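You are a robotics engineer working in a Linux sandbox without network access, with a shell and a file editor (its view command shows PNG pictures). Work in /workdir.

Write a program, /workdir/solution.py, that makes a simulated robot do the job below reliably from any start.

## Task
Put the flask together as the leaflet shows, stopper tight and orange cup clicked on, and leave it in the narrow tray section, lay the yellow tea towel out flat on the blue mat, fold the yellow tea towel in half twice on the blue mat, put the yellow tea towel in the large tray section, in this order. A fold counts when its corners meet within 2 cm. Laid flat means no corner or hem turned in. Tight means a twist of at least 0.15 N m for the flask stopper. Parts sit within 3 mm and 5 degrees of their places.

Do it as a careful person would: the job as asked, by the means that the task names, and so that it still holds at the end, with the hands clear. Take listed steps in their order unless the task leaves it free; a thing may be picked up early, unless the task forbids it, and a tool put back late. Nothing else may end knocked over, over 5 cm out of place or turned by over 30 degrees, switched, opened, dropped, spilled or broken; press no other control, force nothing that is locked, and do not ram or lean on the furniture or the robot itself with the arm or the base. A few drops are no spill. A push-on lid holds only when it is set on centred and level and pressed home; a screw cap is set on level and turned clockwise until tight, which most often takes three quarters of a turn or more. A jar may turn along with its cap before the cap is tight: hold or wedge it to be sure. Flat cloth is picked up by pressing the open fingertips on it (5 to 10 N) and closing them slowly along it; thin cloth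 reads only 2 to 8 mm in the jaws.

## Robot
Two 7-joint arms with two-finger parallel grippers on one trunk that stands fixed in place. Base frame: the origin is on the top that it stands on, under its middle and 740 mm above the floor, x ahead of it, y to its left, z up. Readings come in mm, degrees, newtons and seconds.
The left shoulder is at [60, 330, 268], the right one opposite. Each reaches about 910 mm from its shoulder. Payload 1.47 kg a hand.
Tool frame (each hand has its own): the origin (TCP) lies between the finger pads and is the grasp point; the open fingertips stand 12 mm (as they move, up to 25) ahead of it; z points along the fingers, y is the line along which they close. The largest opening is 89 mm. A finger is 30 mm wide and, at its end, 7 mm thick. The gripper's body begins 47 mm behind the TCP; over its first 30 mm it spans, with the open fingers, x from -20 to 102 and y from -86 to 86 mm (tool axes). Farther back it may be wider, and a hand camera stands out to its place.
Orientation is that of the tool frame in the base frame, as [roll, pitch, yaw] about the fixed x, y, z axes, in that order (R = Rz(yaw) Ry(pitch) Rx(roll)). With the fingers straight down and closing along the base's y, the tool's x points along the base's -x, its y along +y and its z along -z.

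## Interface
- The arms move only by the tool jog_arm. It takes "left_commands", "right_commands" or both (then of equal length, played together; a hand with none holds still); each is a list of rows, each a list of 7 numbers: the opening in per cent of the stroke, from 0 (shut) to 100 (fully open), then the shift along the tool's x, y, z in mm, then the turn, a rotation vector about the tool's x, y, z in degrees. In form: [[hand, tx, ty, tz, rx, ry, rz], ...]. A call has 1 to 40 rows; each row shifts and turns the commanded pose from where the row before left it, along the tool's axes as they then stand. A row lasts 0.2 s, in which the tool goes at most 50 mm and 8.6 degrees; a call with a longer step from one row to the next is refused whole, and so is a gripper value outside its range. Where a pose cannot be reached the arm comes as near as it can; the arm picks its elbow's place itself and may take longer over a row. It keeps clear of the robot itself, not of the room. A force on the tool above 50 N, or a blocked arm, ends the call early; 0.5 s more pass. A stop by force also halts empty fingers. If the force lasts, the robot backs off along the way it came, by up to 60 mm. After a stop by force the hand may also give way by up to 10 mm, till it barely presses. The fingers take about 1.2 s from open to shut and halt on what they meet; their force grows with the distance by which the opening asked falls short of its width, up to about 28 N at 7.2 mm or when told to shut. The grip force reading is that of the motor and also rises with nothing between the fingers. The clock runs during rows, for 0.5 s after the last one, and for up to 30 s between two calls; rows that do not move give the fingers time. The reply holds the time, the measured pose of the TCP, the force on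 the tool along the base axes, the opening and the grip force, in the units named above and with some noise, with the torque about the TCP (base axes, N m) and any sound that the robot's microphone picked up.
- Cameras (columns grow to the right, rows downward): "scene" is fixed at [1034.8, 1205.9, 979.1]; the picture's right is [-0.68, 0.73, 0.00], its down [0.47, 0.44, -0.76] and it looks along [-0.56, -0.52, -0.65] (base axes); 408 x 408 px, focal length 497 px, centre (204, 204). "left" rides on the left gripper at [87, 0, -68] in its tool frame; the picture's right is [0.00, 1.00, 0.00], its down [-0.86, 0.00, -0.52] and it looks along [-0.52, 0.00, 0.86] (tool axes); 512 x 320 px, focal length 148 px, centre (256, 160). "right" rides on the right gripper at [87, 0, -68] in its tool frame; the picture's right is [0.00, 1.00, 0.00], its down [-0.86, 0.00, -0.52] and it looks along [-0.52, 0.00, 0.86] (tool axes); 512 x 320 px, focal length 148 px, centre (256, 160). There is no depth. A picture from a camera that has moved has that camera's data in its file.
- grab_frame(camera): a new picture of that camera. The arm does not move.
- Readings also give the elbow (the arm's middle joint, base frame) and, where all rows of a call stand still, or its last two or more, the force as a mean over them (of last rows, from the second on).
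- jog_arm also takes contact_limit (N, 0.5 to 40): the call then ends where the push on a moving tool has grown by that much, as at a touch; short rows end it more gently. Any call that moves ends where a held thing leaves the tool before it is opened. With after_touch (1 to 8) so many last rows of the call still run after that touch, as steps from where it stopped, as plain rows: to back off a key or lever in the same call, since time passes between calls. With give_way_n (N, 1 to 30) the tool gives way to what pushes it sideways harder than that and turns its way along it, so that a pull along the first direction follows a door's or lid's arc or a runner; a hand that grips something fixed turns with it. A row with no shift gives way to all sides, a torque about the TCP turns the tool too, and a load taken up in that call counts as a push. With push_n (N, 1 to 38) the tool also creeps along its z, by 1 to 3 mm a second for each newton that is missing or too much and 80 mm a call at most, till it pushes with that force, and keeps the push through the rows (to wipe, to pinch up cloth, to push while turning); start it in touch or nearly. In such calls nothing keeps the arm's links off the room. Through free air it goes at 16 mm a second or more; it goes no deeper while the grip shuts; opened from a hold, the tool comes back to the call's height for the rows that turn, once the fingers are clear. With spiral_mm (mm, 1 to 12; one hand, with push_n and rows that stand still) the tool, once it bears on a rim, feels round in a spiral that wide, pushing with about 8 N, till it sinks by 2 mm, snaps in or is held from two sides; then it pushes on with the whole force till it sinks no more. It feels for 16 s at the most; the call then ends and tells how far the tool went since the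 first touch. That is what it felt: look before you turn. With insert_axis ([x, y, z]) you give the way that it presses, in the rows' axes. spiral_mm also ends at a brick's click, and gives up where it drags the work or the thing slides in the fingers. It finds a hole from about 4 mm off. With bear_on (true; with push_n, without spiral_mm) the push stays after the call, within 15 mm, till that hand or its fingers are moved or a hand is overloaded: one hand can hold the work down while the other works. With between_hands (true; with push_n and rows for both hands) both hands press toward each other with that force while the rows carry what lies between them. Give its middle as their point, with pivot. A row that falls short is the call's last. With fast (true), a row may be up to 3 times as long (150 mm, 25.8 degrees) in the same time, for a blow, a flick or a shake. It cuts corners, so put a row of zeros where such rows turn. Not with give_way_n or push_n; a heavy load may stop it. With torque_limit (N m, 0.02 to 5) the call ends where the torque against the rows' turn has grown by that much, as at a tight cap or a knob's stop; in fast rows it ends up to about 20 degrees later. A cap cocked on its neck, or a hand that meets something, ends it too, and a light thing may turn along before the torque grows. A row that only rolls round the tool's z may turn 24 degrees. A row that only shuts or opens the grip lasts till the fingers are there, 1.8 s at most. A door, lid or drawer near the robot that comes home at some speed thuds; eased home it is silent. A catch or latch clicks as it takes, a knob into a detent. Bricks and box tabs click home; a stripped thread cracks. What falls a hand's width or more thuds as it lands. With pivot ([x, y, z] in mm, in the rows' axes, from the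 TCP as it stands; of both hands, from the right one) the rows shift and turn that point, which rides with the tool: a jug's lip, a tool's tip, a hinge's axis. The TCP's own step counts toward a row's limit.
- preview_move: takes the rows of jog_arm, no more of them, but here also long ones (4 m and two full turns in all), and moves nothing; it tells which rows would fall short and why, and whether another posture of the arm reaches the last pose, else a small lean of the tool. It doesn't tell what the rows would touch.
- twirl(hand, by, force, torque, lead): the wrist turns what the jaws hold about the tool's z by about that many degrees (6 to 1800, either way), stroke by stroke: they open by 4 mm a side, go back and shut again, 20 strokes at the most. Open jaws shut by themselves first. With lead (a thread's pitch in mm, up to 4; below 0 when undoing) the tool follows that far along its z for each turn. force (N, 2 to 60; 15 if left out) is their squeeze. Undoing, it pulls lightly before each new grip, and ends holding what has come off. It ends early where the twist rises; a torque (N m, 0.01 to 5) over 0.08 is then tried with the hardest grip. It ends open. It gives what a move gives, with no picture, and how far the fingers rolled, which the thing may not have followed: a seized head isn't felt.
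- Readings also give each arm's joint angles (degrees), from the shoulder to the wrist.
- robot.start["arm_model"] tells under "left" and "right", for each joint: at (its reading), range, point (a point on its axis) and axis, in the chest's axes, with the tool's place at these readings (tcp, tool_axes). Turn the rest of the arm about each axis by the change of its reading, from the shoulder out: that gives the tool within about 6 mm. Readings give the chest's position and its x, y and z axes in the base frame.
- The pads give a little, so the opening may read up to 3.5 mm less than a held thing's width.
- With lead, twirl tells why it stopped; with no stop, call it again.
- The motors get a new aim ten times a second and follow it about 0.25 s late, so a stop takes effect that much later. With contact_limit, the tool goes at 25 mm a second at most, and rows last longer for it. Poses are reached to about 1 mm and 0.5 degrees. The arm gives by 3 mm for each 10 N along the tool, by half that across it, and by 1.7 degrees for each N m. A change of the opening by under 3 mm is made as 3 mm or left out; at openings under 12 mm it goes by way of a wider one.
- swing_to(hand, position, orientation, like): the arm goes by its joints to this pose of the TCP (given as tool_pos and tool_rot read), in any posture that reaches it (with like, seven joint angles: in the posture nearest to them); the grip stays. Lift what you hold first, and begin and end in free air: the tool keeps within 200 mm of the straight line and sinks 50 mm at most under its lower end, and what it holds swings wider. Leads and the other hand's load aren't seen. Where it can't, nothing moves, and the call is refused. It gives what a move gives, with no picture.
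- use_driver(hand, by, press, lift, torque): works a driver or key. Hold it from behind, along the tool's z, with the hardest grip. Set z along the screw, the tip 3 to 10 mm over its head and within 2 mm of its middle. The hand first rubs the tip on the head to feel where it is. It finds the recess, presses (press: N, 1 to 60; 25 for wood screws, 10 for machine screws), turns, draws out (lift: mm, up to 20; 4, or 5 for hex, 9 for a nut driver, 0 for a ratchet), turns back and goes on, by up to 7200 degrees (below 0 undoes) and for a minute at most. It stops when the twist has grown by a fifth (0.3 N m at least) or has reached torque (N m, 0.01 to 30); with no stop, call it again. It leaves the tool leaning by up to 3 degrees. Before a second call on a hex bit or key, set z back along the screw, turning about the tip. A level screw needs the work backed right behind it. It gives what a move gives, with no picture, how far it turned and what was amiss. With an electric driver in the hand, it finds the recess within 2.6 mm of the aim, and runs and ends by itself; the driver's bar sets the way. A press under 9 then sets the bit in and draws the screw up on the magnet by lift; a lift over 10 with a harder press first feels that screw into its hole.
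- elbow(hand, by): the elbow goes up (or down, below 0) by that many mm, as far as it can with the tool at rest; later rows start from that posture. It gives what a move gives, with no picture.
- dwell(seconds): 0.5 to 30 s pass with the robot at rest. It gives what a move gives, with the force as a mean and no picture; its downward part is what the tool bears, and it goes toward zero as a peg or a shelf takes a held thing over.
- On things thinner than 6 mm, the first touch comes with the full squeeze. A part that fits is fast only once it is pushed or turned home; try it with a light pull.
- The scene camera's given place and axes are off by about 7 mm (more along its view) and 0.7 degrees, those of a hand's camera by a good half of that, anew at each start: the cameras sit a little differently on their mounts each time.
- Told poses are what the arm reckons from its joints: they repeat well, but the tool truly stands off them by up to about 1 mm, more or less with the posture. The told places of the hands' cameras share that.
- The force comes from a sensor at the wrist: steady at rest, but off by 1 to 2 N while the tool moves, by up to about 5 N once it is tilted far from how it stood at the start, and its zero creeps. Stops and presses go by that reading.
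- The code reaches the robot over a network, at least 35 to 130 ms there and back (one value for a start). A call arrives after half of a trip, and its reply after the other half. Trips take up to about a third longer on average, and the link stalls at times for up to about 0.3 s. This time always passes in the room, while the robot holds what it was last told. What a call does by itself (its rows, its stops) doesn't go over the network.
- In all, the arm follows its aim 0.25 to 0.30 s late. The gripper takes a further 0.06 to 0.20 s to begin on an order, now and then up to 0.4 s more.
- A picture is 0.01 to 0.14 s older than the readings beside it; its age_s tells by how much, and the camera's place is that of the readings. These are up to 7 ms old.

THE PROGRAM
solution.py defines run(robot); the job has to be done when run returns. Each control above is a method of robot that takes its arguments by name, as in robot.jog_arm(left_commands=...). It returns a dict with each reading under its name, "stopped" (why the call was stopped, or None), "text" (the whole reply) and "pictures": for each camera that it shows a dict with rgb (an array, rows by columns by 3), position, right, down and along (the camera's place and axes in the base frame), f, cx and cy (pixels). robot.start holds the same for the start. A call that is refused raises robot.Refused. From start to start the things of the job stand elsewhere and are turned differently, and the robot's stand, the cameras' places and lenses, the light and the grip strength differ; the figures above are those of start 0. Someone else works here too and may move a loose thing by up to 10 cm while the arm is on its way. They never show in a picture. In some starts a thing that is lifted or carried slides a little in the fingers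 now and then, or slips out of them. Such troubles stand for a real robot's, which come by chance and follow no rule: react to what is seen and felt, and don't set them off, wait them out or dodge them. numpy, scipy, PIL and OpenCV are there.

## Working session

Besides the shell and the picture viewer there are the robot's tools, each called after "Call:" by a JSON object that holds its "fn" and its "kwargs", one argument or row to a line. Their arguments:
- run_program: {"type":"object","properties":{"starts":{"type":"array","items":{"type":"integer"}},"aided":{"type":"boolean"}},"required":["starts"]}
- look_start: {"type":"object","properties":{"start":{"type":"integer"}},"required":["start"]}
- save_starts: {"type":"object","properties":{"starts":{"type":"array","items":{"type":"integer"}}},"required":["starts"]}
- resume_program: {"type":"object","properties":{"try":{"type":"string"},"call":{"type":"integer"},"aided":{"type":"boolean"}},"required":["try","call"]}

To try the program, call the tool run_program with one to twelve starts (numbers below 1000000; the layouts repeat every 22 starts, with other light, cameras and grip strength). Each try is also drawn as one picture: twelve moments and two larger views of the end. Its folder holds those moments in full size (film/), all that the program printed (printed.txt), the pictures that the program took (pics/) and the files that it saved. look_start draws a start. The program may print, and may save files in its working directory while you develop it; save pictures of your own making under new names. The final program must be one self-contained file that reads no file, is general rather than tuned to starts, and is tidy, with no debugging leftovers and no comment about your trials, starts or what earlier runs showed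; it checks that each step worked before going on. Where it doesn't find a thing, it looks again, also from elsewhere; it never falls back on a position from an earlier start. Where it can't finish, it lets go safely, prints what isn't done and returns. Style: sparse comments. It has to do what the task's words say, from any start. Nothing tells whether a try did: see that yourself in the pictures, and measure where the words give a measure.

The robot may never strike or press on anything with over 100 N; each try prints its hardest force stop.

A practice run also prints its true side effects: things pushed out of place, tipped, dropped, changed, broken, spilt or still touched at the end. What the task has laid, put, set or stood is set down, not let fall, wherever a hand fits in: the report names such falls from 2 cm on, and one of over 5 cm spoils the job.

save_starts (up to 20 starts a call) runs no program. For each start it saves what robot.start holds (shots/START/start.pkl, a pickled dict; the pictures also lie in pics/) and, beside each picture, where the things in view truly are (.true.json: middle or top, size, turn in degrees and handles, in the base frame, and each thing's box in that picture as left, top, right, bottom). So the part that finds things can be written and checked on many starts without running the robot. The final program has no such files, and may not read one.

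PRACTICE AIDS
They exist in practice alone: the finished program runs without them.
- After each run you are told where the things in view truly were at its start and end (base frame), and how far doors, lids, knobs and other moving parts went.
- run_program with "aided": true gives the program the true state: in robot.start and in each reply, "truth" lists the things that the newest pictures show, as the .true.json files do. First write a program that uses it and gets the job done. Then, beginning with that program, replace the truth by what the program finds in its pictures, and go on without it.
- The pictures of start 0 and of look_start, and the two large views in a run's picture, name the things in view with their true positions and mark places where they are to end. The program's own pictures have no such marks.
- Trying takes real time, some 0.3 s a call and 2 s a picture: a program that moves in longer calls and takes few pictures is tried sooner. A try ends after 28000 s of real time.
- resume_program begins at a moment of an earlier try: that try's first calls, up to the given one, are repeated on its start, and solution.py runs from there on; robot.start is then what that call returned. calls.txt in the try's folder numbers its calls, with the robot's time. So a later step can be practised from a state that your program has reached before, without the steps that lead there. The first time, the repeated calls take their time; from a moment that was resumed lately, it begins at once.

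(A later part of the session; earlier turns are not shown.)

```bash
cd /workdir; d=$(ls -d runs/* | tail -1); echo $d; grep -E "^(VARIANT|note|pinch|sheet|   TOWEL)" $d/trace.txt | cut -c1-150; tail -3 $d/printed.txt
```

```text
runs/060_start2
VARIANT 0 14:40:14
   TOWEL [[444, 554, 11], [438, 547, 21], [438, 555, 7], [442, 553, 9]] 0.26 23.0 d [9, 6, 8, 2, 7, 4]
   TOWEL [[444, 554, 11], [438, 547, 21], [438, 555, 7], [442, 553, 9]] 0.26 23.0 d [9, 6, 8, 2, 7, 4]
sheet [370. 446.] w 144 150 l 215 218 flaps 0.48 gaps [3, -3, 1, 0] diag [256, 262]
VARIANT tilt
pinch [('left', array([388., 491.,  24.]), 6.8, 'c1@75')]
note hang 6.8 [389.  405.6 235.7]
   TOWEL [[444, 414, 254], [436, 418, 261], [419, 428, 244], [438, 417, 250]] 0.07 273.0 d [9, 29, 20, 7, 2, 22]
note before 5.3 [349.3 792.   27.7]
   TOWEL [[342, 739, 48], [344, 750, 62], [364, 755, 45], [349, 743, 45]] 0.22 67.0 d [11, 27, 21, 8, 9, 19]
note open 40.0 [366.4 790.4  38.5]
   TOWEL [[397, 738, 12], [395, 739, 21], [406, 745, 9], [399, 739, 9]] 0.25 33.0 d [2, 11, 13, 2, 4, 9]
   TOWEL [[416, 735, 13], [417, 735, 24], [418, 747, 7], [416, 737, 11]] 0.25 30.0 d [1, 12, 12, 2, 2, 10]
sheet [316. 810.] w 146 152 l 214 218 flaps 0.30 gaps [2, 0, 1, 3] diag [255, 258]
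note dragged [245.5 817.8   9.6] [2.1 0.  5.5]
   TOWEL [[397, 736, 9], [396, 738, 16], [402, 745, 7], [397, 738, 7]] 0.26 21.0 d [2, 10, 9, 2, 1, 9]
sheet [294. 813.] w 147 151 l 214 219 flaps 0.23 gaps [2, 1, 3, 0] diag [258, 256]
VARIANT rim
pinch [('left', array([340., 807.,  36.]), 1.5, 'c2@87')]
note hang 1.5 [254.9 813.1 235.1]
   TOWEL [[241, 802, 54], [283, 755, 232], [399, 745, 8], [395, 738, 8]] 0.23 241.0 d [63, 168, 116, 167, 113, 8]
note before 1.5 [391.7 788.8  40.4]
   TOWEL [[238, 790, 18], [413, 731, 22], [400, 745, 7], [396, 738, 8]] 0.26 70.0 d [185, 168, 19, 166, 18, 8]
   TOWEL [[235, 794, 15], [411, 734, 7], [400, 745, 7], [396, 739, 7]] 0.26 63.0 d [186, 172, 16, 170, 16, 7]
sheet [304. 819.] w 154 168 l 205 223 flaps 0.43 gaps [1, 7, -5, 2] diag [255, 266]
note dragged [245.8 818.1   9.7] [2.2 0.  5.4]
   TOWEL [[199, 794, 28], [360, 741, 7], [349, 749, 7], [345, 742, 7]] 0.23 55.0 d [169, 157, 14, 155, 15, 8]
sheet [256. 826.] w 135 179 l 82 232 flaps 0.55 gaps [5, -9, -16, -4] diag [256, 283]
```

```bash
cd /workdir; awk '/^LAY -1/{f++} f==1' runs/059_start76/trace.txt | head -36 | cut -c1-250 | sed -e 's/ M\[[^]]*\]//g' -e 's/ q\[[^]]*\]//g'; for s in 69 70 74; do echo "== $s"; awk '/^  PIC/{p=$2} /^STAGE/{st=$2} /^sheet/{printf "%s:%s ", st,p} END{print ""}' runs/059_start$s/trace.txt; done
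```

```text
LAY -1
  [247|527.8|1304] jog_arm  L p[267.3,483.8,119.5] r[-180,0,86] F[-0.2,-0.2,-0.3] w2.4 g28 R p[237.9,83.7,118.6] r[180,0,86] F[0.1,0.6,0.0] w2.8 g4 
  [248|530.4|1318] jog_arm  L p[403.5,476.6,325.9] r[180,0,90] F[-0.2,-0.3,-0.6] w2.4 g28 R p[405.0,91.6,324.9] r[-180,0,90] F[0.2,0.5,0.2] w2.8 g4 
  [249|532.3|1327] jog_arm {'contact_limit': 2} L p[404.2,489.3,325.1] r[180,0,90] F[0.2,-2.5,-0.2] w2.4 g27 R p[404.1,79.3,325.5] r[-180,0,90] F[0.1,2.3,0.2] w2.8 g4 q[51,11,-2,87,0,82,-
span 385.7806513520244 410.13063621347044 True 2.4 2.8
  [250|534.6|1337] jog_arm  L p[544.4,488.0,325.6] r[180,0,90] F[-0.2,-0.6,-0.4] w2.4 g28 R p[545.2,82.5,324.2] r[-180,0,90] F[-0.1,0.5,0.3] w2.8 g4 
  [251|539.8|1363] jog_arm  L p[170.1,495.0,55.2] r[-180,16,90] F[-0.1,-1.1,-0.3] w2.4 g28 R p[171.9,82.2,54.9] r[180,0,90] F[0.3,1.4,0.5] w2.8 g4 
  [252|541.5|1368] jog_arm  L p[171.0,494.7,55.1] r[-180,16,90] F[0.0,-0.3,-0.2] w39.6 g0 R p[172.2,82.3,55.0] r[180,0,90] F[0.1,0.6,0.2] w40.0 g0 
  [253|542.9|1372] jog_arm  L p[192.8,489.5,37.3] r[-180,16,90] F[-0.2,-0.5,-0.1] w39.6 g0 R p[194.4,88.5,32.7] r[-180,0,90] F[-0.5,0.1,0.6] w40.0 g0 
  [254|545.1|1382] jog_arm  L p[125.7,517.2,37.8] r[-180,16,90] F[0.2,-0.6,-0.1] w39.2 g0 R p[126.6,59.7,32.9] r[180,0,90] F[0.3,0.5,0.0] w40.0 g0 
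  [255|546.0|1385] jog_arm  L p[125.6,517.2,37.7] r[-180,16,90] F[-0.1,-0.7,0.1] w39.2 g0 R p[126.8,59.9,32.9] r[180,0,90] F[0.3,0.6,0.1] w40.0 g0 
  [256|547.4|1390] jog_arm  L p[114.6,517.9,136.3] r[-180,16,90] F[0.4,-0.3,-0.1] w39.6 g0 R p[116.9,58.7,129.6] r[180,0,90] F[-0.1,0.1,0.2] w40.0 g0 
  [257|548.3|1391] jog_arm  R p[117.2,58.8,169.6] r[180,0,90] F[-0.1,0.3,0.1] w40.0 g0 
  [258|549.9|1393] swing_to  R p[329.9,-120.5,300.3] r[-180,0,50] F[0.4,0.6,0.3] w40.0 g0 
  [259|552.1|1395] swing_to  L p[345.3,284.0,330.5] r[-180,0,0] F[0.2,0.0,-0.3] w39.6 g0 
  PIC 31 left call 260
   TOWEL [[416, 121, 11], [132, 89, 2], [104, 524, 2], [375, 549, 1]] 0.96 16.0 d [286, 510, 436, 430, 520, 272]
box [258. 320.] [295. 450.] 5 0.963
note tug
  [261|554.7|1398] swing_to  L p[337.3,511.9,130.1] r[-180,0,90] F[0.0,-0.3,0.0] w39.6 g0 
  [262|556.0|1401] jog_arm  L p[337.2,512.1,71.0] r[-180,0,90] F[-0.1,-0.5,0.0] w39.6 g0 
  [263|557.8|1403] swing_to  R p[376.8,153.8,130.2] r[-180,0,90] F[0.0,0.3,0.3] w40.0 g0 
  [264|559.1|1405] jog_arm  R p[376.5,154.0,71.0] r[180,0,90] F[0.0,0.4,0.4] w40.0 g0 
  [265|561.9|1410] jog_arm {'contact_limit': 4} L p[337.1,512.5,27.1] r[-180,0,90] F[0.0,-0.3,0.2] w39.6 g0 R p[376.7,153.6,27.0] r[180,0,90] F[0.2,0.7,1.6] w40.0 g0 q[57,36,0,102,0,42,-33
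  [266|563.3|1415] jog_arm {'push_n': 6} L p[337.4,512.6,26.6] r[-180,0,90] F[-0.9,0.0,4.9] w39.6 g0 R p[377.0,153.8,26.7] r[180,0,90] F[-1.3,-1.7,6.3] w40.4 g1 
  [267|566.4|1427] jog_arm {'push_n': 6} L p[384.7,516.5,26.7] r[-180,0,90] F[-3.5,-0.9,5.5] w40.0 g1 R p[418.3,151.9,26.3] r[-180,0,90] F[-2.7,2.0,5.3] w40.4 g1 
  [268|568.0|1431] jog_arm  L p[384.4,516.0,114.2] r[-180,0,90] F[0.0,-0.4,-0.2] w39.6 g0 R p[419.3,150.4,113.4] r[180,0,90] F[0.2,0.6,0.5] w40.0 g0 
  [269|569.1|1432] jog_arm  R p[419.4,149.9,169.7] r[180,0,90] F[0.2,0.6,0.3] w40.0 g0 
  [270|571.0|1435] swing_to  R p[330.1,-120.3,300.4] r[-180,0,50] F[0.1,0.3,0.2] w40.0 g0 
  [271|572.0|1436] jog_arm  L p[384.2,515.6,130.1] r[-180,0,90] F[-0.2,0.0,-0.2] w39.6 g0 
  [272|574.0|1438] swing_to  L p[344.9,283.8,330.0] r[-180,0,0] F[0.0,-0.1,-0.5] w39.6 g0 
  PIC 32 left call 273
   TOWEL [[458, 119, 7], [168, 91, 2], [129, 527, 2], [422, 552, 1]] 1.0 8.0 d [291, 524, 438, 434, 526, 294]
box [291. 324.] [305. 454.] 5 1.069
  [274|575.9|1441] swing_to  L p[343.0,544.2,209.6] r[180,0,0] F[0.3,0.0,-0.3] w39.6 g0 
  PIC 33 left call 275
== 69
spread:41 spread:46 spread:54 spread:59 spread:74 fold1:77 fold2:78 fold2:79 stow:82 stow:83 stow:84 stow:85 
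== 70
spread:36 spread:41 spread:49 spread:54 spread:62 spread:67 spread:83 spread:88 
== 74
spread:37 fold1:40 fold2:41 fold2:42 fold2:43 stow:46 stow:47 stow:48 stow:49 spread:66 spread:71 spread:79 fold1:82 fold2:83 fold2:84 stow:87 stow:88 stow:89 stow:90 stow:91 
```

```bash
cd /workdir; ls; wc -l src/*
```

```text
crops.py
ctx.py
dev.py
ev.py
ev2.py
g.sh
last.sh
mk.sh
mock.py
mont.py
old
pics
runs
shots
show.py
solution.py
sp.sh
src
st.py
start0
t_cal.py
t_cam.py
t_clear.py
t_col.py
t_flat.py
t_gap.py
t_k.py
t_k2.py
t_k3.py
t_k4.py
t_leaf.py
t_m.py
t_m2.py
t_m3.py
t_m4.py
t_mask.py
t_mat.py
t_mat2.py
t_ov.py
t_parts.py
t_pat.py
t_ring.py
t_set.py
t_sh.py
t_sheet.py
t_sheet2.py
t_str.py
t_top.py
t_tr.py
t_tray.py
t_tray2.py
t_tray3.py
t_ver.py
viz
   62 src/a_head.py
  231 src/b_motion.py
  212 src/c_view.py
  140 src/d_things.py
  155 src/e_cloth.py
   66 src/f_bench.py
  250 src/g_flask.py
  448 src/h_towel.py
   13 src/r_main.py
   20 src/x1.py
   11 src/x2.py
   47 src/x3.py
   42 src/x4.py
   69 src/x5.py
   90 src/z_dev.py
 1856 total
```

```bash
cd /workdir; cat src/a_head.py src/b_motion.py src/c_view.py
```

```text
"""Assemble a flask, then spread, fold and stow a tea towel, with two arms."""
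from itertools import product
from typing import Callable, NamedTuple

import cv2
import numpy as np
from scipy import ndimage, optimize
from scipy.spatial.transform import Rotation

BOTH = LEFT, RIGHT = 'left', 'right'
UP = np.array([0.0, 0.0, 1.0])


class Trouble(Exception):
    pass


# ---------------------------------------------------------------- geometry

def unit(v):
    v = np.asarray(v, float)
    return v / (np.linalg.norm(v) + 1e-12)


def dist(a, b):
    return float(np.linalg.norm(np.asarray(a, float) - np.asarray(b, float)))


def at(xy, z):
    return np.array([xy[0], xy[1], z], float)


def heading(v):
    return float(np.degrees(np.arctan2(v[1], v[0])))


def direction(angle):
    return np.array([np.cos(np.radians(angle)), np.sin(np.radians(angle))])


def wrap(angle, period=360.0):
    return (angle + period / 2) % period - period / 2


def turn(rotvec):
    return Rotation.from_rotvec(rotvec, degrees=True).as_matrix()


def rotvec(matrix):
    return Rotation.from_matrix(matrix).as_rotvec(degrees=True)


def frame(z, x):
    z = unit(z)
    x = unit(np.asarray(x, float) - z * np.dot(x, z))
    return np.column_stack([x, np.cross(z, x), z])


def down(yaw, lean=0.0, toward=0.0):
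    """Fingers down, camera on the side `yaw`, tips leaning by `lean` to the side `toward`."""
    return turn(at(direction(toward - 90), 0) * lean) @ frame(-UP, at(direction(yaw), 0))


# ---------------------------------------------------------------- arms

ELBOW_LIMIT = -105      # the elbows keep ahead of this x, clear of the window
LEANS = range(-40, 41, 8)


class Chain:
    """Kinematics of one arm in the base frame."""

    def __init__(self, model, chest):
        self.zero = np.array(model['at'], float)
        self.range = np.array(model['range'], float)
        self.points = np.array(model['point'], float) + chest
        self.axes = np.array([unit(a) for a in model['axis']])
        self.tcp = np.array(model['tcp'], float) + chest
        self.tool = Rotation.from_matrix(np.array(model['tool_axes'], float).T).as_matrix()
        self.base = self.points[0, :2]
        self.sense = np.sign(self.axes[0, 2])

    def forward(self, q):
        rot, shift = np.eye(3), np.zeros(3)
        points, axes = [], []
        steps = Rotation.from_rotvec(self.axes * (q - self.zero)[:, None], degrees=True).as_matrix()
        for point, axis, step in zip(self.points, self.axes, steps):
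            points.append(rot @ point + shift)
            axes.append(rot @ axis)
            shift = shift + rot @ (point - step @ point)
            rot = rot @ step
        return rot @ self.tcp + shift, rot @ self.tool, np.array(points), np.array(axes)

    def inverse(self, pos, rot):
        """Joint angles for a pose with the elbow up, or None when it is not within easy reach."""
        wrist = pos - 200 * rot[:, 2]
        q = np.array([self.sense * heading(wrist[:2] - self.base), 0, 0, 110, 0, 70, 0], float)
        free = [0, 1, 3, 4, 5, 6]
        for count in range(60):
            p, r, points, axes = self.forward(q)
            if count == 0:
                x = r.T @ rot[:, 0]
                q[6] = heading(x) * np.sign(axes[6] @ r[:, 2])
                continue
            error = np.r_[pos - p, 200 * np.radians(rotvec(rot @ r.T))]
            if np.linalg.norm(error) < 0.5:
                q[6] = wrap(q[6])
                inside = (q > self.range[:, 0] + 6) & (q < self.range[:, 1] - 6)
                return q if inside.all() and q[3] > 30 and points[3, 0] > ELBOW_LIMIT else None
            jac = np.vstack([np.cross(axes, p - points).T, 200 * axes.T])[:, free]
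            step = np.degrees(np.linalg.solve(jac.T @ jac + 100 * np.eye(6), jac.T @ error))
            q[free] += step * min(1.0, 20 / np.abs(step).max())
        return None

    def roll_between(self, q0, q1):
        rots = [self.forward(q0 + (q1 - q0) * s)[1] for s in np.linspace(0, 1, 9)]
        return sum(rotvec(a.T @ b)[2] for a, b in zip(rots, rots[1:]))


class Arms:
    """Moves the hands to poses given in the base frame."""

    def __init__(self, robot):
        self.robot = robot
        self.state = robot.start
        chest = np.array(robot.start['chest position'], float)
        self.chain = {h: Chain(robot.start['arm_model'][h], chest) for h in (LEFT, RIGHT)} \
            if 'arm_model' in robot.start else load_chains()
        self.grip = {h: self.percent(self.width(h)) if self.width(h) > 9 else 0.0 for h in (LEFT, RIGHT)}
        self.aim = {h: (self.pos(h), self.rot(h)) for h in (LEFT, RIGHT)}

    def pos(self, hand):
        return np.array(self.state[hand + '_tool_pos'], float)

    def rot(self, hand):
        return Rotation.from_euler('xyz', self.state[hand + '_tool_rot'], degrees=True).as_matrix()

    def joints(self, hand):
        return np.array(self.state[hand + '_joint angles'], float)

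    def width(self, hand):
        return float(self.state[hand + '_grip_width'])

    def force(self, hand):
        return np.array(self.state[hand + '_force'], float)

    def outward(self, hand, xy):
        return heading(np.asarray(xy)[:2] - self.chain[hand].base)

    @staticmethod
    def percent(width):
        return float(np.clip(width / 0.89, 0, 100))

    def call(self, name, aims=None, **args):
        """Call the robot, and keep track of the poses that the next rows start from."""
        self.state = getattr(self.robot, name)(**args)
        trace(self, name, args)
        for hand, aim in (aims or {}).items():
            near = aim and dist(aim[0], self.pos(hand)) < 3 and np.abs(rotvec(aim[1].T @ self.rot(hand))).max() < 2
            self.aim[hand] = aim if near and not self.state['stopped'] else (self.pos(hand), self.rot(hand))
        return self.state

    def jog(self, rows, aims=None, **options):
        commands = {h + '_commands': [[float(v) for v in row] for row in r] for h, r in rows.items()}
        return self.call('jog_arm', aims or dict.fromkeys(rows), **commands, **options)

    def still(self, hand, count=1):
        return [[self.grip[hand], 0, 0, 0, 0, 0, 0]] * count

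    def set_grip(self, widths):
        for hand, width in widths.items():
            self.grip[hand] = self.percent(width)
        return self.jog({h: self.still(h) for h in widths}, {h: self.aim[h] for h in widths})

    def leg(self, hand, start, goal, joints, around):
        """A function from 0..1 to poses, the number of rows it needs, and the joints at its end."""
        (p0, r0), (p1, r1) = start, goal
        chain = self.chain[hand]
        swing = np.cross(UP, r0.T @ r1[:, 2])
        swing = unit(swing) * np.degrees(np.arctan2(np.linalg.norm(swing), r0[:, 2] @ r1[:, 2]))
        roll = rotvec((r0 @ turn(swing)).T @ r1)[2]
        if around or abs(roll) > 20:
            end = chain.inverse(p1, r1)
            if end is not None:
                roll += 360 * round((chain.roll_between(joints, end) - roll) / 360)
                joints = end
        a, b = p0[:2] - chain.base, p1[:2] - chain.base

        def pose(s):
            p = p0 + (p1 - p0) * s
            if around:
                radius = np.linalg.norm(a) * (1 - s) + np.linalg.norm(b) * s
                p[:2] = chain.base + radius * direction(heading(a) * (1 - s) + heading(b) * s)
            return p, r0 @ turn(swing * s) @ turn(UP * roll * s)

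        marks = [pose(s)[0] for s in np.linspace(0, 1, 9)]
        length = 8 * max(dist(u, v) for u, v in zip(marks, marks[1:]))
        return pose, length, np.hypot(np.linalg.norm(swing), roll), joints

    def move(self, ways, step=45.0, around=False, hold=0, **options):
        """Lead each hand through its list of (position, orientation); the hands keep in step."""
        poses = {h: [self.aim[h]] for h in ways}
        joints = {h: self.joints(h) for h in ways}
        for goals in zip(*ways.values()):
            legs, count = {}, 1
            for hand, (p, r) in zip(ways, goals):
                start = poses[hand][-1]
                goal = np.asarray(p, float), start[1] if r is None else r
                legs[hand], length, angle, joints[hand] = self.leg(hand, start, goal, joints[hand], around)
                count = max(count, int(np.ceil(length / step)), int(np.ceil(angle / 8.2)))
            for hand in ways:
                poses[hand] += [legs[hand](i / count) for i in range(1, count + 1)]
        rows = {h: [[self.grip[h], *(r0.T @ (p1 - p0)), *rotvec(r0.T @ r1)]
                    for (p0, r0), (p1, r1) in zip(way, way[1:])] + self.still(h, hold)
                for h, way in poses.items()}
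        for first in range(0, len(rows[next(iter(rows))]), 40):
            aims = {h: way[:first + 41][-1] for h, way in poses.items()}
            self.jog({h: r[first:first + 40] for h, r in rows.items()}, aims, **options)
            if self.state['stopped']:
                return False
        return all(dist(self.pos(h), poses[h][-1][0]) < 8 for h in ways)

    def go(self, hand, pos, rot=None, **options):
        return self.move({hand: [(pos, rot)]}, **options)

    def rise(self, hand, z):
        if self.pos(hand)[2] < z - 3:
            self.go(hand, at(self.aim[hand][0], z))

    def swing(self, hand, pos, rot):
        """Go by the joints to a pose, ending with the elbow up."""
        pos = np.asarray(pos, float)
        like = self.chain[hand].inverse(pos, rot)
        if like is None:
            raise Trouble(f'the {hand} hand does not reach {pos.round()}')
        pitch = -np.arcsin(np.clip(rot[2, 0], -1, 1))
        yaw = np.arctan2(rot[1, 0], rot[0, 0]) if np.hypot(*rot[:2, 0]) > 1e-6 else 0.0
        rest = (turn(UP * np.degrees(yaw)) @ turn([0, np.degrees(pitch), 0])).T @ rot
        angles = np.degrees([np.arctan2(rest[2, 1], rest[1, 1]), pitch, yaw])
        self.call('swing_to', {hand: (pos, rot)}, hand=hand, position=pos.tolist(), orientation=angles.tolist(),
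                  like=like.tolist())

    def tidy(self, hand):
        """Bring a drifted elbow back up."""
        if abs(self.joints(hand)[2]) > 25 or self.state[hand + '_elbow'][0] < ELBOW_LIMIT:
            self.call('elbow', {hand: self.aim[hand]}, hand=hand, by=150)

    def travel(self, hand, pos, rot, over):
        """Go to a pose, crossing the table no lower than `over`."""
        if dist(self.pos(hand)[:2], pos[:2]) < 20:
            over = 0
        self.rise(hand, over)
        self.swing(hand, at(pos, max(over, pos[2])), rot)
        if over > pos[2]:
            self.go(hand, pos, hold=1)

    def reach(self, hand, tips, yaw, twists=(0,)):
        """A pose with the shut fingertips at a point, closing level, leaning as little as the reach allows."""
        for lean, twist in sorted(product(LEANS, twists), key=lambda c: 2 * abs(c[0]) + abs(c[1])):
            pose = tips_at(tips, down(yaw + twist, lean, yaw + twist))
            if self.chain[hand].inverse(*pose) is not None:
                return pose
        raise Trouble(f'the {hand} hand does not reach {np.round(tips)}')

    def shift(self, hands, *steps, **options):
        """Move hands by steps from where they truly are, which after a push is not where they were sent."""
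        self.move({h: [(self.pos(h) + s, None) for s in np.cumsum(steps, axis=0)] for h in hands}, **options)
        self.aim.update({h: (self.pos(h), self.rot(h)) for h in hands})

    def feel(self, hand, z, limit=3, step=5):
        """Go straight down to z, or to the first touch; tell whether there was one."""
        self.go(hand, at(self.aim[hand][0], z), step=step, contact_limit=limit)
        return bool(self.state['stopped'])

    def push(self, hand, force, **options):
        return self.jog({hand: self.still(hand, 5)}, push_n=force, **options)

    def tips(self, hand):
        return self.pos(hand) + self.rot(hand)[:, 2] * fingers(self.width(hand))

    def picture(self, camera):
        reply = self.robot.grab_frame(camera=camera)
        record(self, camera, reply)
        return reply['pictures'][camera]


def fingers(width):
    """How far the fingertips stand ahead of the TCP at an opening."""
    return float(np.interp(width, [25, 40, 58, 75, 89], [25, 24, 21, 17, 12]))


def tips_at(point, rot):
    return np.asarray(point, float) - rot[:, 2] * fingers(0), rot


# ---------------------------------------------------------------- pictures

class Lens:
    """What has been learnt about one hand camera: its mounting error and its colour cast."""

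    def __init__(self):
        self.mount = np.zeros(6)
        self.gain = np.ones(3)


class View:
    """A picture with its pinhole camera."""

    def __init__(self, picture, lens):
        self.lens = lens
        self.rgb = np.asarray(picture['rgb'], np.float32)
        self.told_origin = np.array(picture['position'], float)
        self.told_axes = np.array([picture['right'], picture['down'], picture['along']], float)
        self.f = float(picture['f'])
        self.centre = np.array([picture['cx'], picture['cy']], float) - 0.5

    def pose(self):
        return self.told_origin + self.lens.mount[:3] @ self.told_axes, turn(self.lens.mount[3:]) @ self.told_axes

    def project(self, points):
        origin, axes = self.pose()
        local = (np.asarray(points, float) - origin) @ axes.T
        return self.centre + self.f * local[..., :2] / np.maximum(local[..., 2:], 1e-3)

    def on_plane(self, pixels, z):
        origin, axes = self.pose()
        flat = (np.asarray(pixels, float) - self.centre) / self.f
        ray = np.concatenate([flat, np.ones_like(flat[..., :1])], -1) @ axes
        return origin + ray * (z - origin[2]) / ray[..., 2:]

    def sample(self, points):
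        """Balanced colours at a 2-d array of points, and which points are seen past the gripper."""
        pixels = self.project(points).astype(np.float32)
        colours = cv2.remap(self.rgb, pixels[..., 0], pixels[..., 1], cv2.INTER_LINEAR,
                            borderMode=cv2.BORDER_REPLICATE)
        across, below = np.moveaxis(np.abs(pixels - (self.centre[0], 0)), -1, 0)
        slope = (below - self.centre[1]) / self.f
        gripper = (slope > 0.11) & (across / self.f < 0.42 + 1.15 * slope)
        seen = (across < self.centre[0] - 1) & (pixels[..., 1] > 1) & (slope < 0.72) & ~gripper
        return (colours + 6) * self.lens.gain, seen


class Grid:
    """A level raster of points in the base frame."""

    def __init__(self, low, high, cell):
        self.low, self.cell = np.array(low[:2], float), cell
        self.xy = np.stack(np.meshgrid(*[np.arange(a, b, cell) for a, b in zip(self.low, high)], indexing='ij'), -1)

    def points(self, z):
        return np.dstack([self.xy, np.full(self.xy.shape[:2], float(z))])

    def place(self, index):
        return self.low + self.cell * np.asarray(index, float)

    def within(self, xy, radius):
        return np.linalg.norm(self.xy - np.asarray(xy)[:2], axis=-1) < radius

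    def outline(self, mask):
        """The boundary of the largest patch of a mask, in mm."""
        contours = cv2.findContours(mask.astype(np.uint8), cv2.RETR_EXTERNAL, cv2.CHAIN_APPROX_NONE)[0]
        if not contours:
            return np.zeros((0, 2))
        return self.place(max(contours, key=cv2.contourArea)[:, 0, ::-1])


TABLE = Grid((60, -60), (540, 980), 2.0)


def chroma(colours):
    """Red over blue and red over green, as logarithms."""
    logs = np.log(colours)
    return logs[..., 0] - logs[..., 2], logs[..., 0] - logs[..., 1]


def disc(radius):
    return cv2.getStructuringElement(cv2.MORPH_ELLIPSE, (2 * radius + 1, 2 * radius + 1))


def morph(mask, operation, radius):
    return cv2.morphologyEx(mask.astype(np.uint8), operation, disc(radius)) > 0


class Box:
    """A rectangle on the table; its first side runs nearest to the x axis."""

    def __init__(self, centre, size, yaw):
        self.centre, self.size, self.yaw = np.array(centre, float), np.array(size, float), float(yaw)
        self.axes = np.array([direction(yaw), direction(yaw + 90)])

    @classmethod
    def around(cls, points):
        centre, size, yaw = cv2.minAreaRect(np.asarray(points, np.float32))
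        quarters = round(yaw / 90)
        return cls(centre, size[::-1] if quarters % 2 else size, yaw - 90 * quarters)

    def local(self, xy):
        return (np.asarray(xy)[..., :2] - self.centre) @ self.axes.T

    def world(self, local):
        return self.centre + np.asarray(local, float) @ self.axes

    def outside(self, xy):
        return np.max(np.abs(self.local(xy)) - self.size / 2, axis=-1)

    def corner(self, signs):
        return self.world(self.size / 2 * signs)


def balance(views):
    """Set the camera's gains so that the commonest near-grey, the table top, comes out grey."""
    tints = []
    for view in views:
        colours, seen = view.sample(TABLE.points(0))
        tints.append(np.dstack(chroma(cv2.blur(colours, (5, 5))))[seen])
    counts, warm, red = np.histogram2d(*np.concatenate(tints).T, bins=60, range=[(-0.3, 0.3)] * 2)
    i, j = np.unravel_index(np.argmax(ndimage.gaussian_filter(counts, 1.5)), counts.shape)
    gain = np.array([0, red[j] + 0.005, warm[i] + 0.005])
    views[0].lens.gain *= np.exp(gain - gain.mean())


def vote(views, test, z=0, grid=TABLE):
    """For each cell, the share of the views seeing it whose colour there passes a test."""
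    passed, seen_by = 0, 0
    for view in views:
        colours, seen = view.sample(grid.points(z))
        passed = passed + (seen & test(*chroma(cv2.blur(colours, (3, 3)))))
        seen_by = seen_by + seen
    return passed / np.maximum(seen_by, 1)


def is_yellow(warm, red):
    return (warm > 0.55) & (red < 0.42 * warm) & (red > 0)


MAT_SIZE = np.array([400.0, 510.0])


def rough_mat(views):
    """The blue patch, at the degree of blueness that gives it the mat's size."""
    towel, boxes = vote(views, is_yellow) > 0.3, []
    for level in np.arange(0.12, 0.4, 0.04):
        blue = vote(views, lambda warm, red: (warm < -level) & (warm < red - level / 2)) > 0.4
        mask = morph(blue | towel, cv2.MORPH_CLOSE, 5) & (TABLE.xy[..., 0] < 490)
        outline = TABLE.outline(morph(mask, cv2.MORPH_OPEN, 20))
        if len(outline) > 400:
            boxes.append(Box.around(outline))
    mat = min(boxes, key=lambda box: dist(box.size, MAT_SIZE + 10), default=None)
    if mat is None or dist(mat.size, MAT_SIZE) > 50:
        raise Trouble('the mat is not in sight')
    return mat


def mat_edges(view, mat, reach):
    """Pixels where blue meets grey along the mat's sides, each with its axis and side."""
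    found = []
    steps = np.linspace(-reach, reach, 41)
    for axis, side in ((0, 1), (0, -1), (1, 1), (1, -1)):
        along = np.arange(-mat.size[1 - axis] / 2 + 15, mat.size[1 - axis] / 2 - 15, 2.0)
        local = np.zeros((len(along), len(steps), 2))
        local[..., axis] = side * (mat.size[axis] / 2 + steps)
        local[..., 1 - axis] = along[:, None]
        points = np.dstack([mat.world(local), np.ones(local.shape[:2])])
        colours, seen = view.sample(points)
        colours = ndimage.uniform_filter1d(colours, 7, axis=0)
        warm, red = chroma(colours)
        for row in range(3, len(along) - 3, 5):
            inner, outer = np.median(warm[row, :8]), np.median(warm[row, -8:])
            if not seen[row].all() or inner > outer - 0.22 or abs(outer) > 0.2 or np.abs(red[row, -8:]).max() > 0.11:
                continue
            if warm[row].max() > outer + 0.12 or np.ptp(np.log(colours[row, -8:, 1])) > 0.2:
                continue
            level = colours[row, :, 2] - colours[row, :, 0]
            step = np.argmin(np.convolve(level, [1] * 4 + [-1] * 4, 'valid')[4:-4]) + 8
            high, low = level[step - 8:step - 4].mean(), level[step + 4:step + 8].mean()
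            if high - low > 6:
                place = step - 4.5 + np.sum((level[step - 4:step + 4] - low) / (high - low))
                point = points[row, 0] + (points[row, 1] - points[row, 0]) * place
                found.append([*view.project(point), axis, side])
    return np.array(found).reshape(-1, 4)


def calibrate(views, mat, learn_mat):
    """Fit the camera's mounting, and the mat if asked, so that the mat's sides agree in all views."""
    lens = views[0].lens
    for reach in (30, 14, 10):
        edges = [mat_edges(view, mat, reach) for view in views]
        known = np.r_[mat.centre, mat.size, mat.yaw]

        def misfit(guess):
            lens.mount = guess[:6]
            box = Box(guess[6:8], guess[8:10], guess[10])
            errors = [guess[:3] / 8, guess[3:6] / 0.8, (guess[6:] - known) * (0.02 if learn_mat else 50)]
            for view, found in zip(views, edges):
                points = view.on_plane(found[:, :2], 1)
                axis = found[:, 2].astype(int)
                gap = box.local(points)[np.arange(len(axis)), axis] * found[:, 3] - box.size[axis] / 2
                errors.append(gap * 300 / np.linalg.norm(points - view.told_origin, axis=1))
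            return np.concatenate(errors)

        fit = optimize.least_squares(misfit, np.r_[lens.mount, known], loss='soft_l1', f_scale=0.7, diff_step=None)
        lens.mount = fit.x[:6]
        mat = Box(fit.x[6:8], fit.x[8:10], fit.x[10])
        log('calib', reach, [len(e) for e in edges], lens.mount.round(2), fit.x[6:].round(1), np.median(np.abs(fit.fun)).round(2))
    return mat
```

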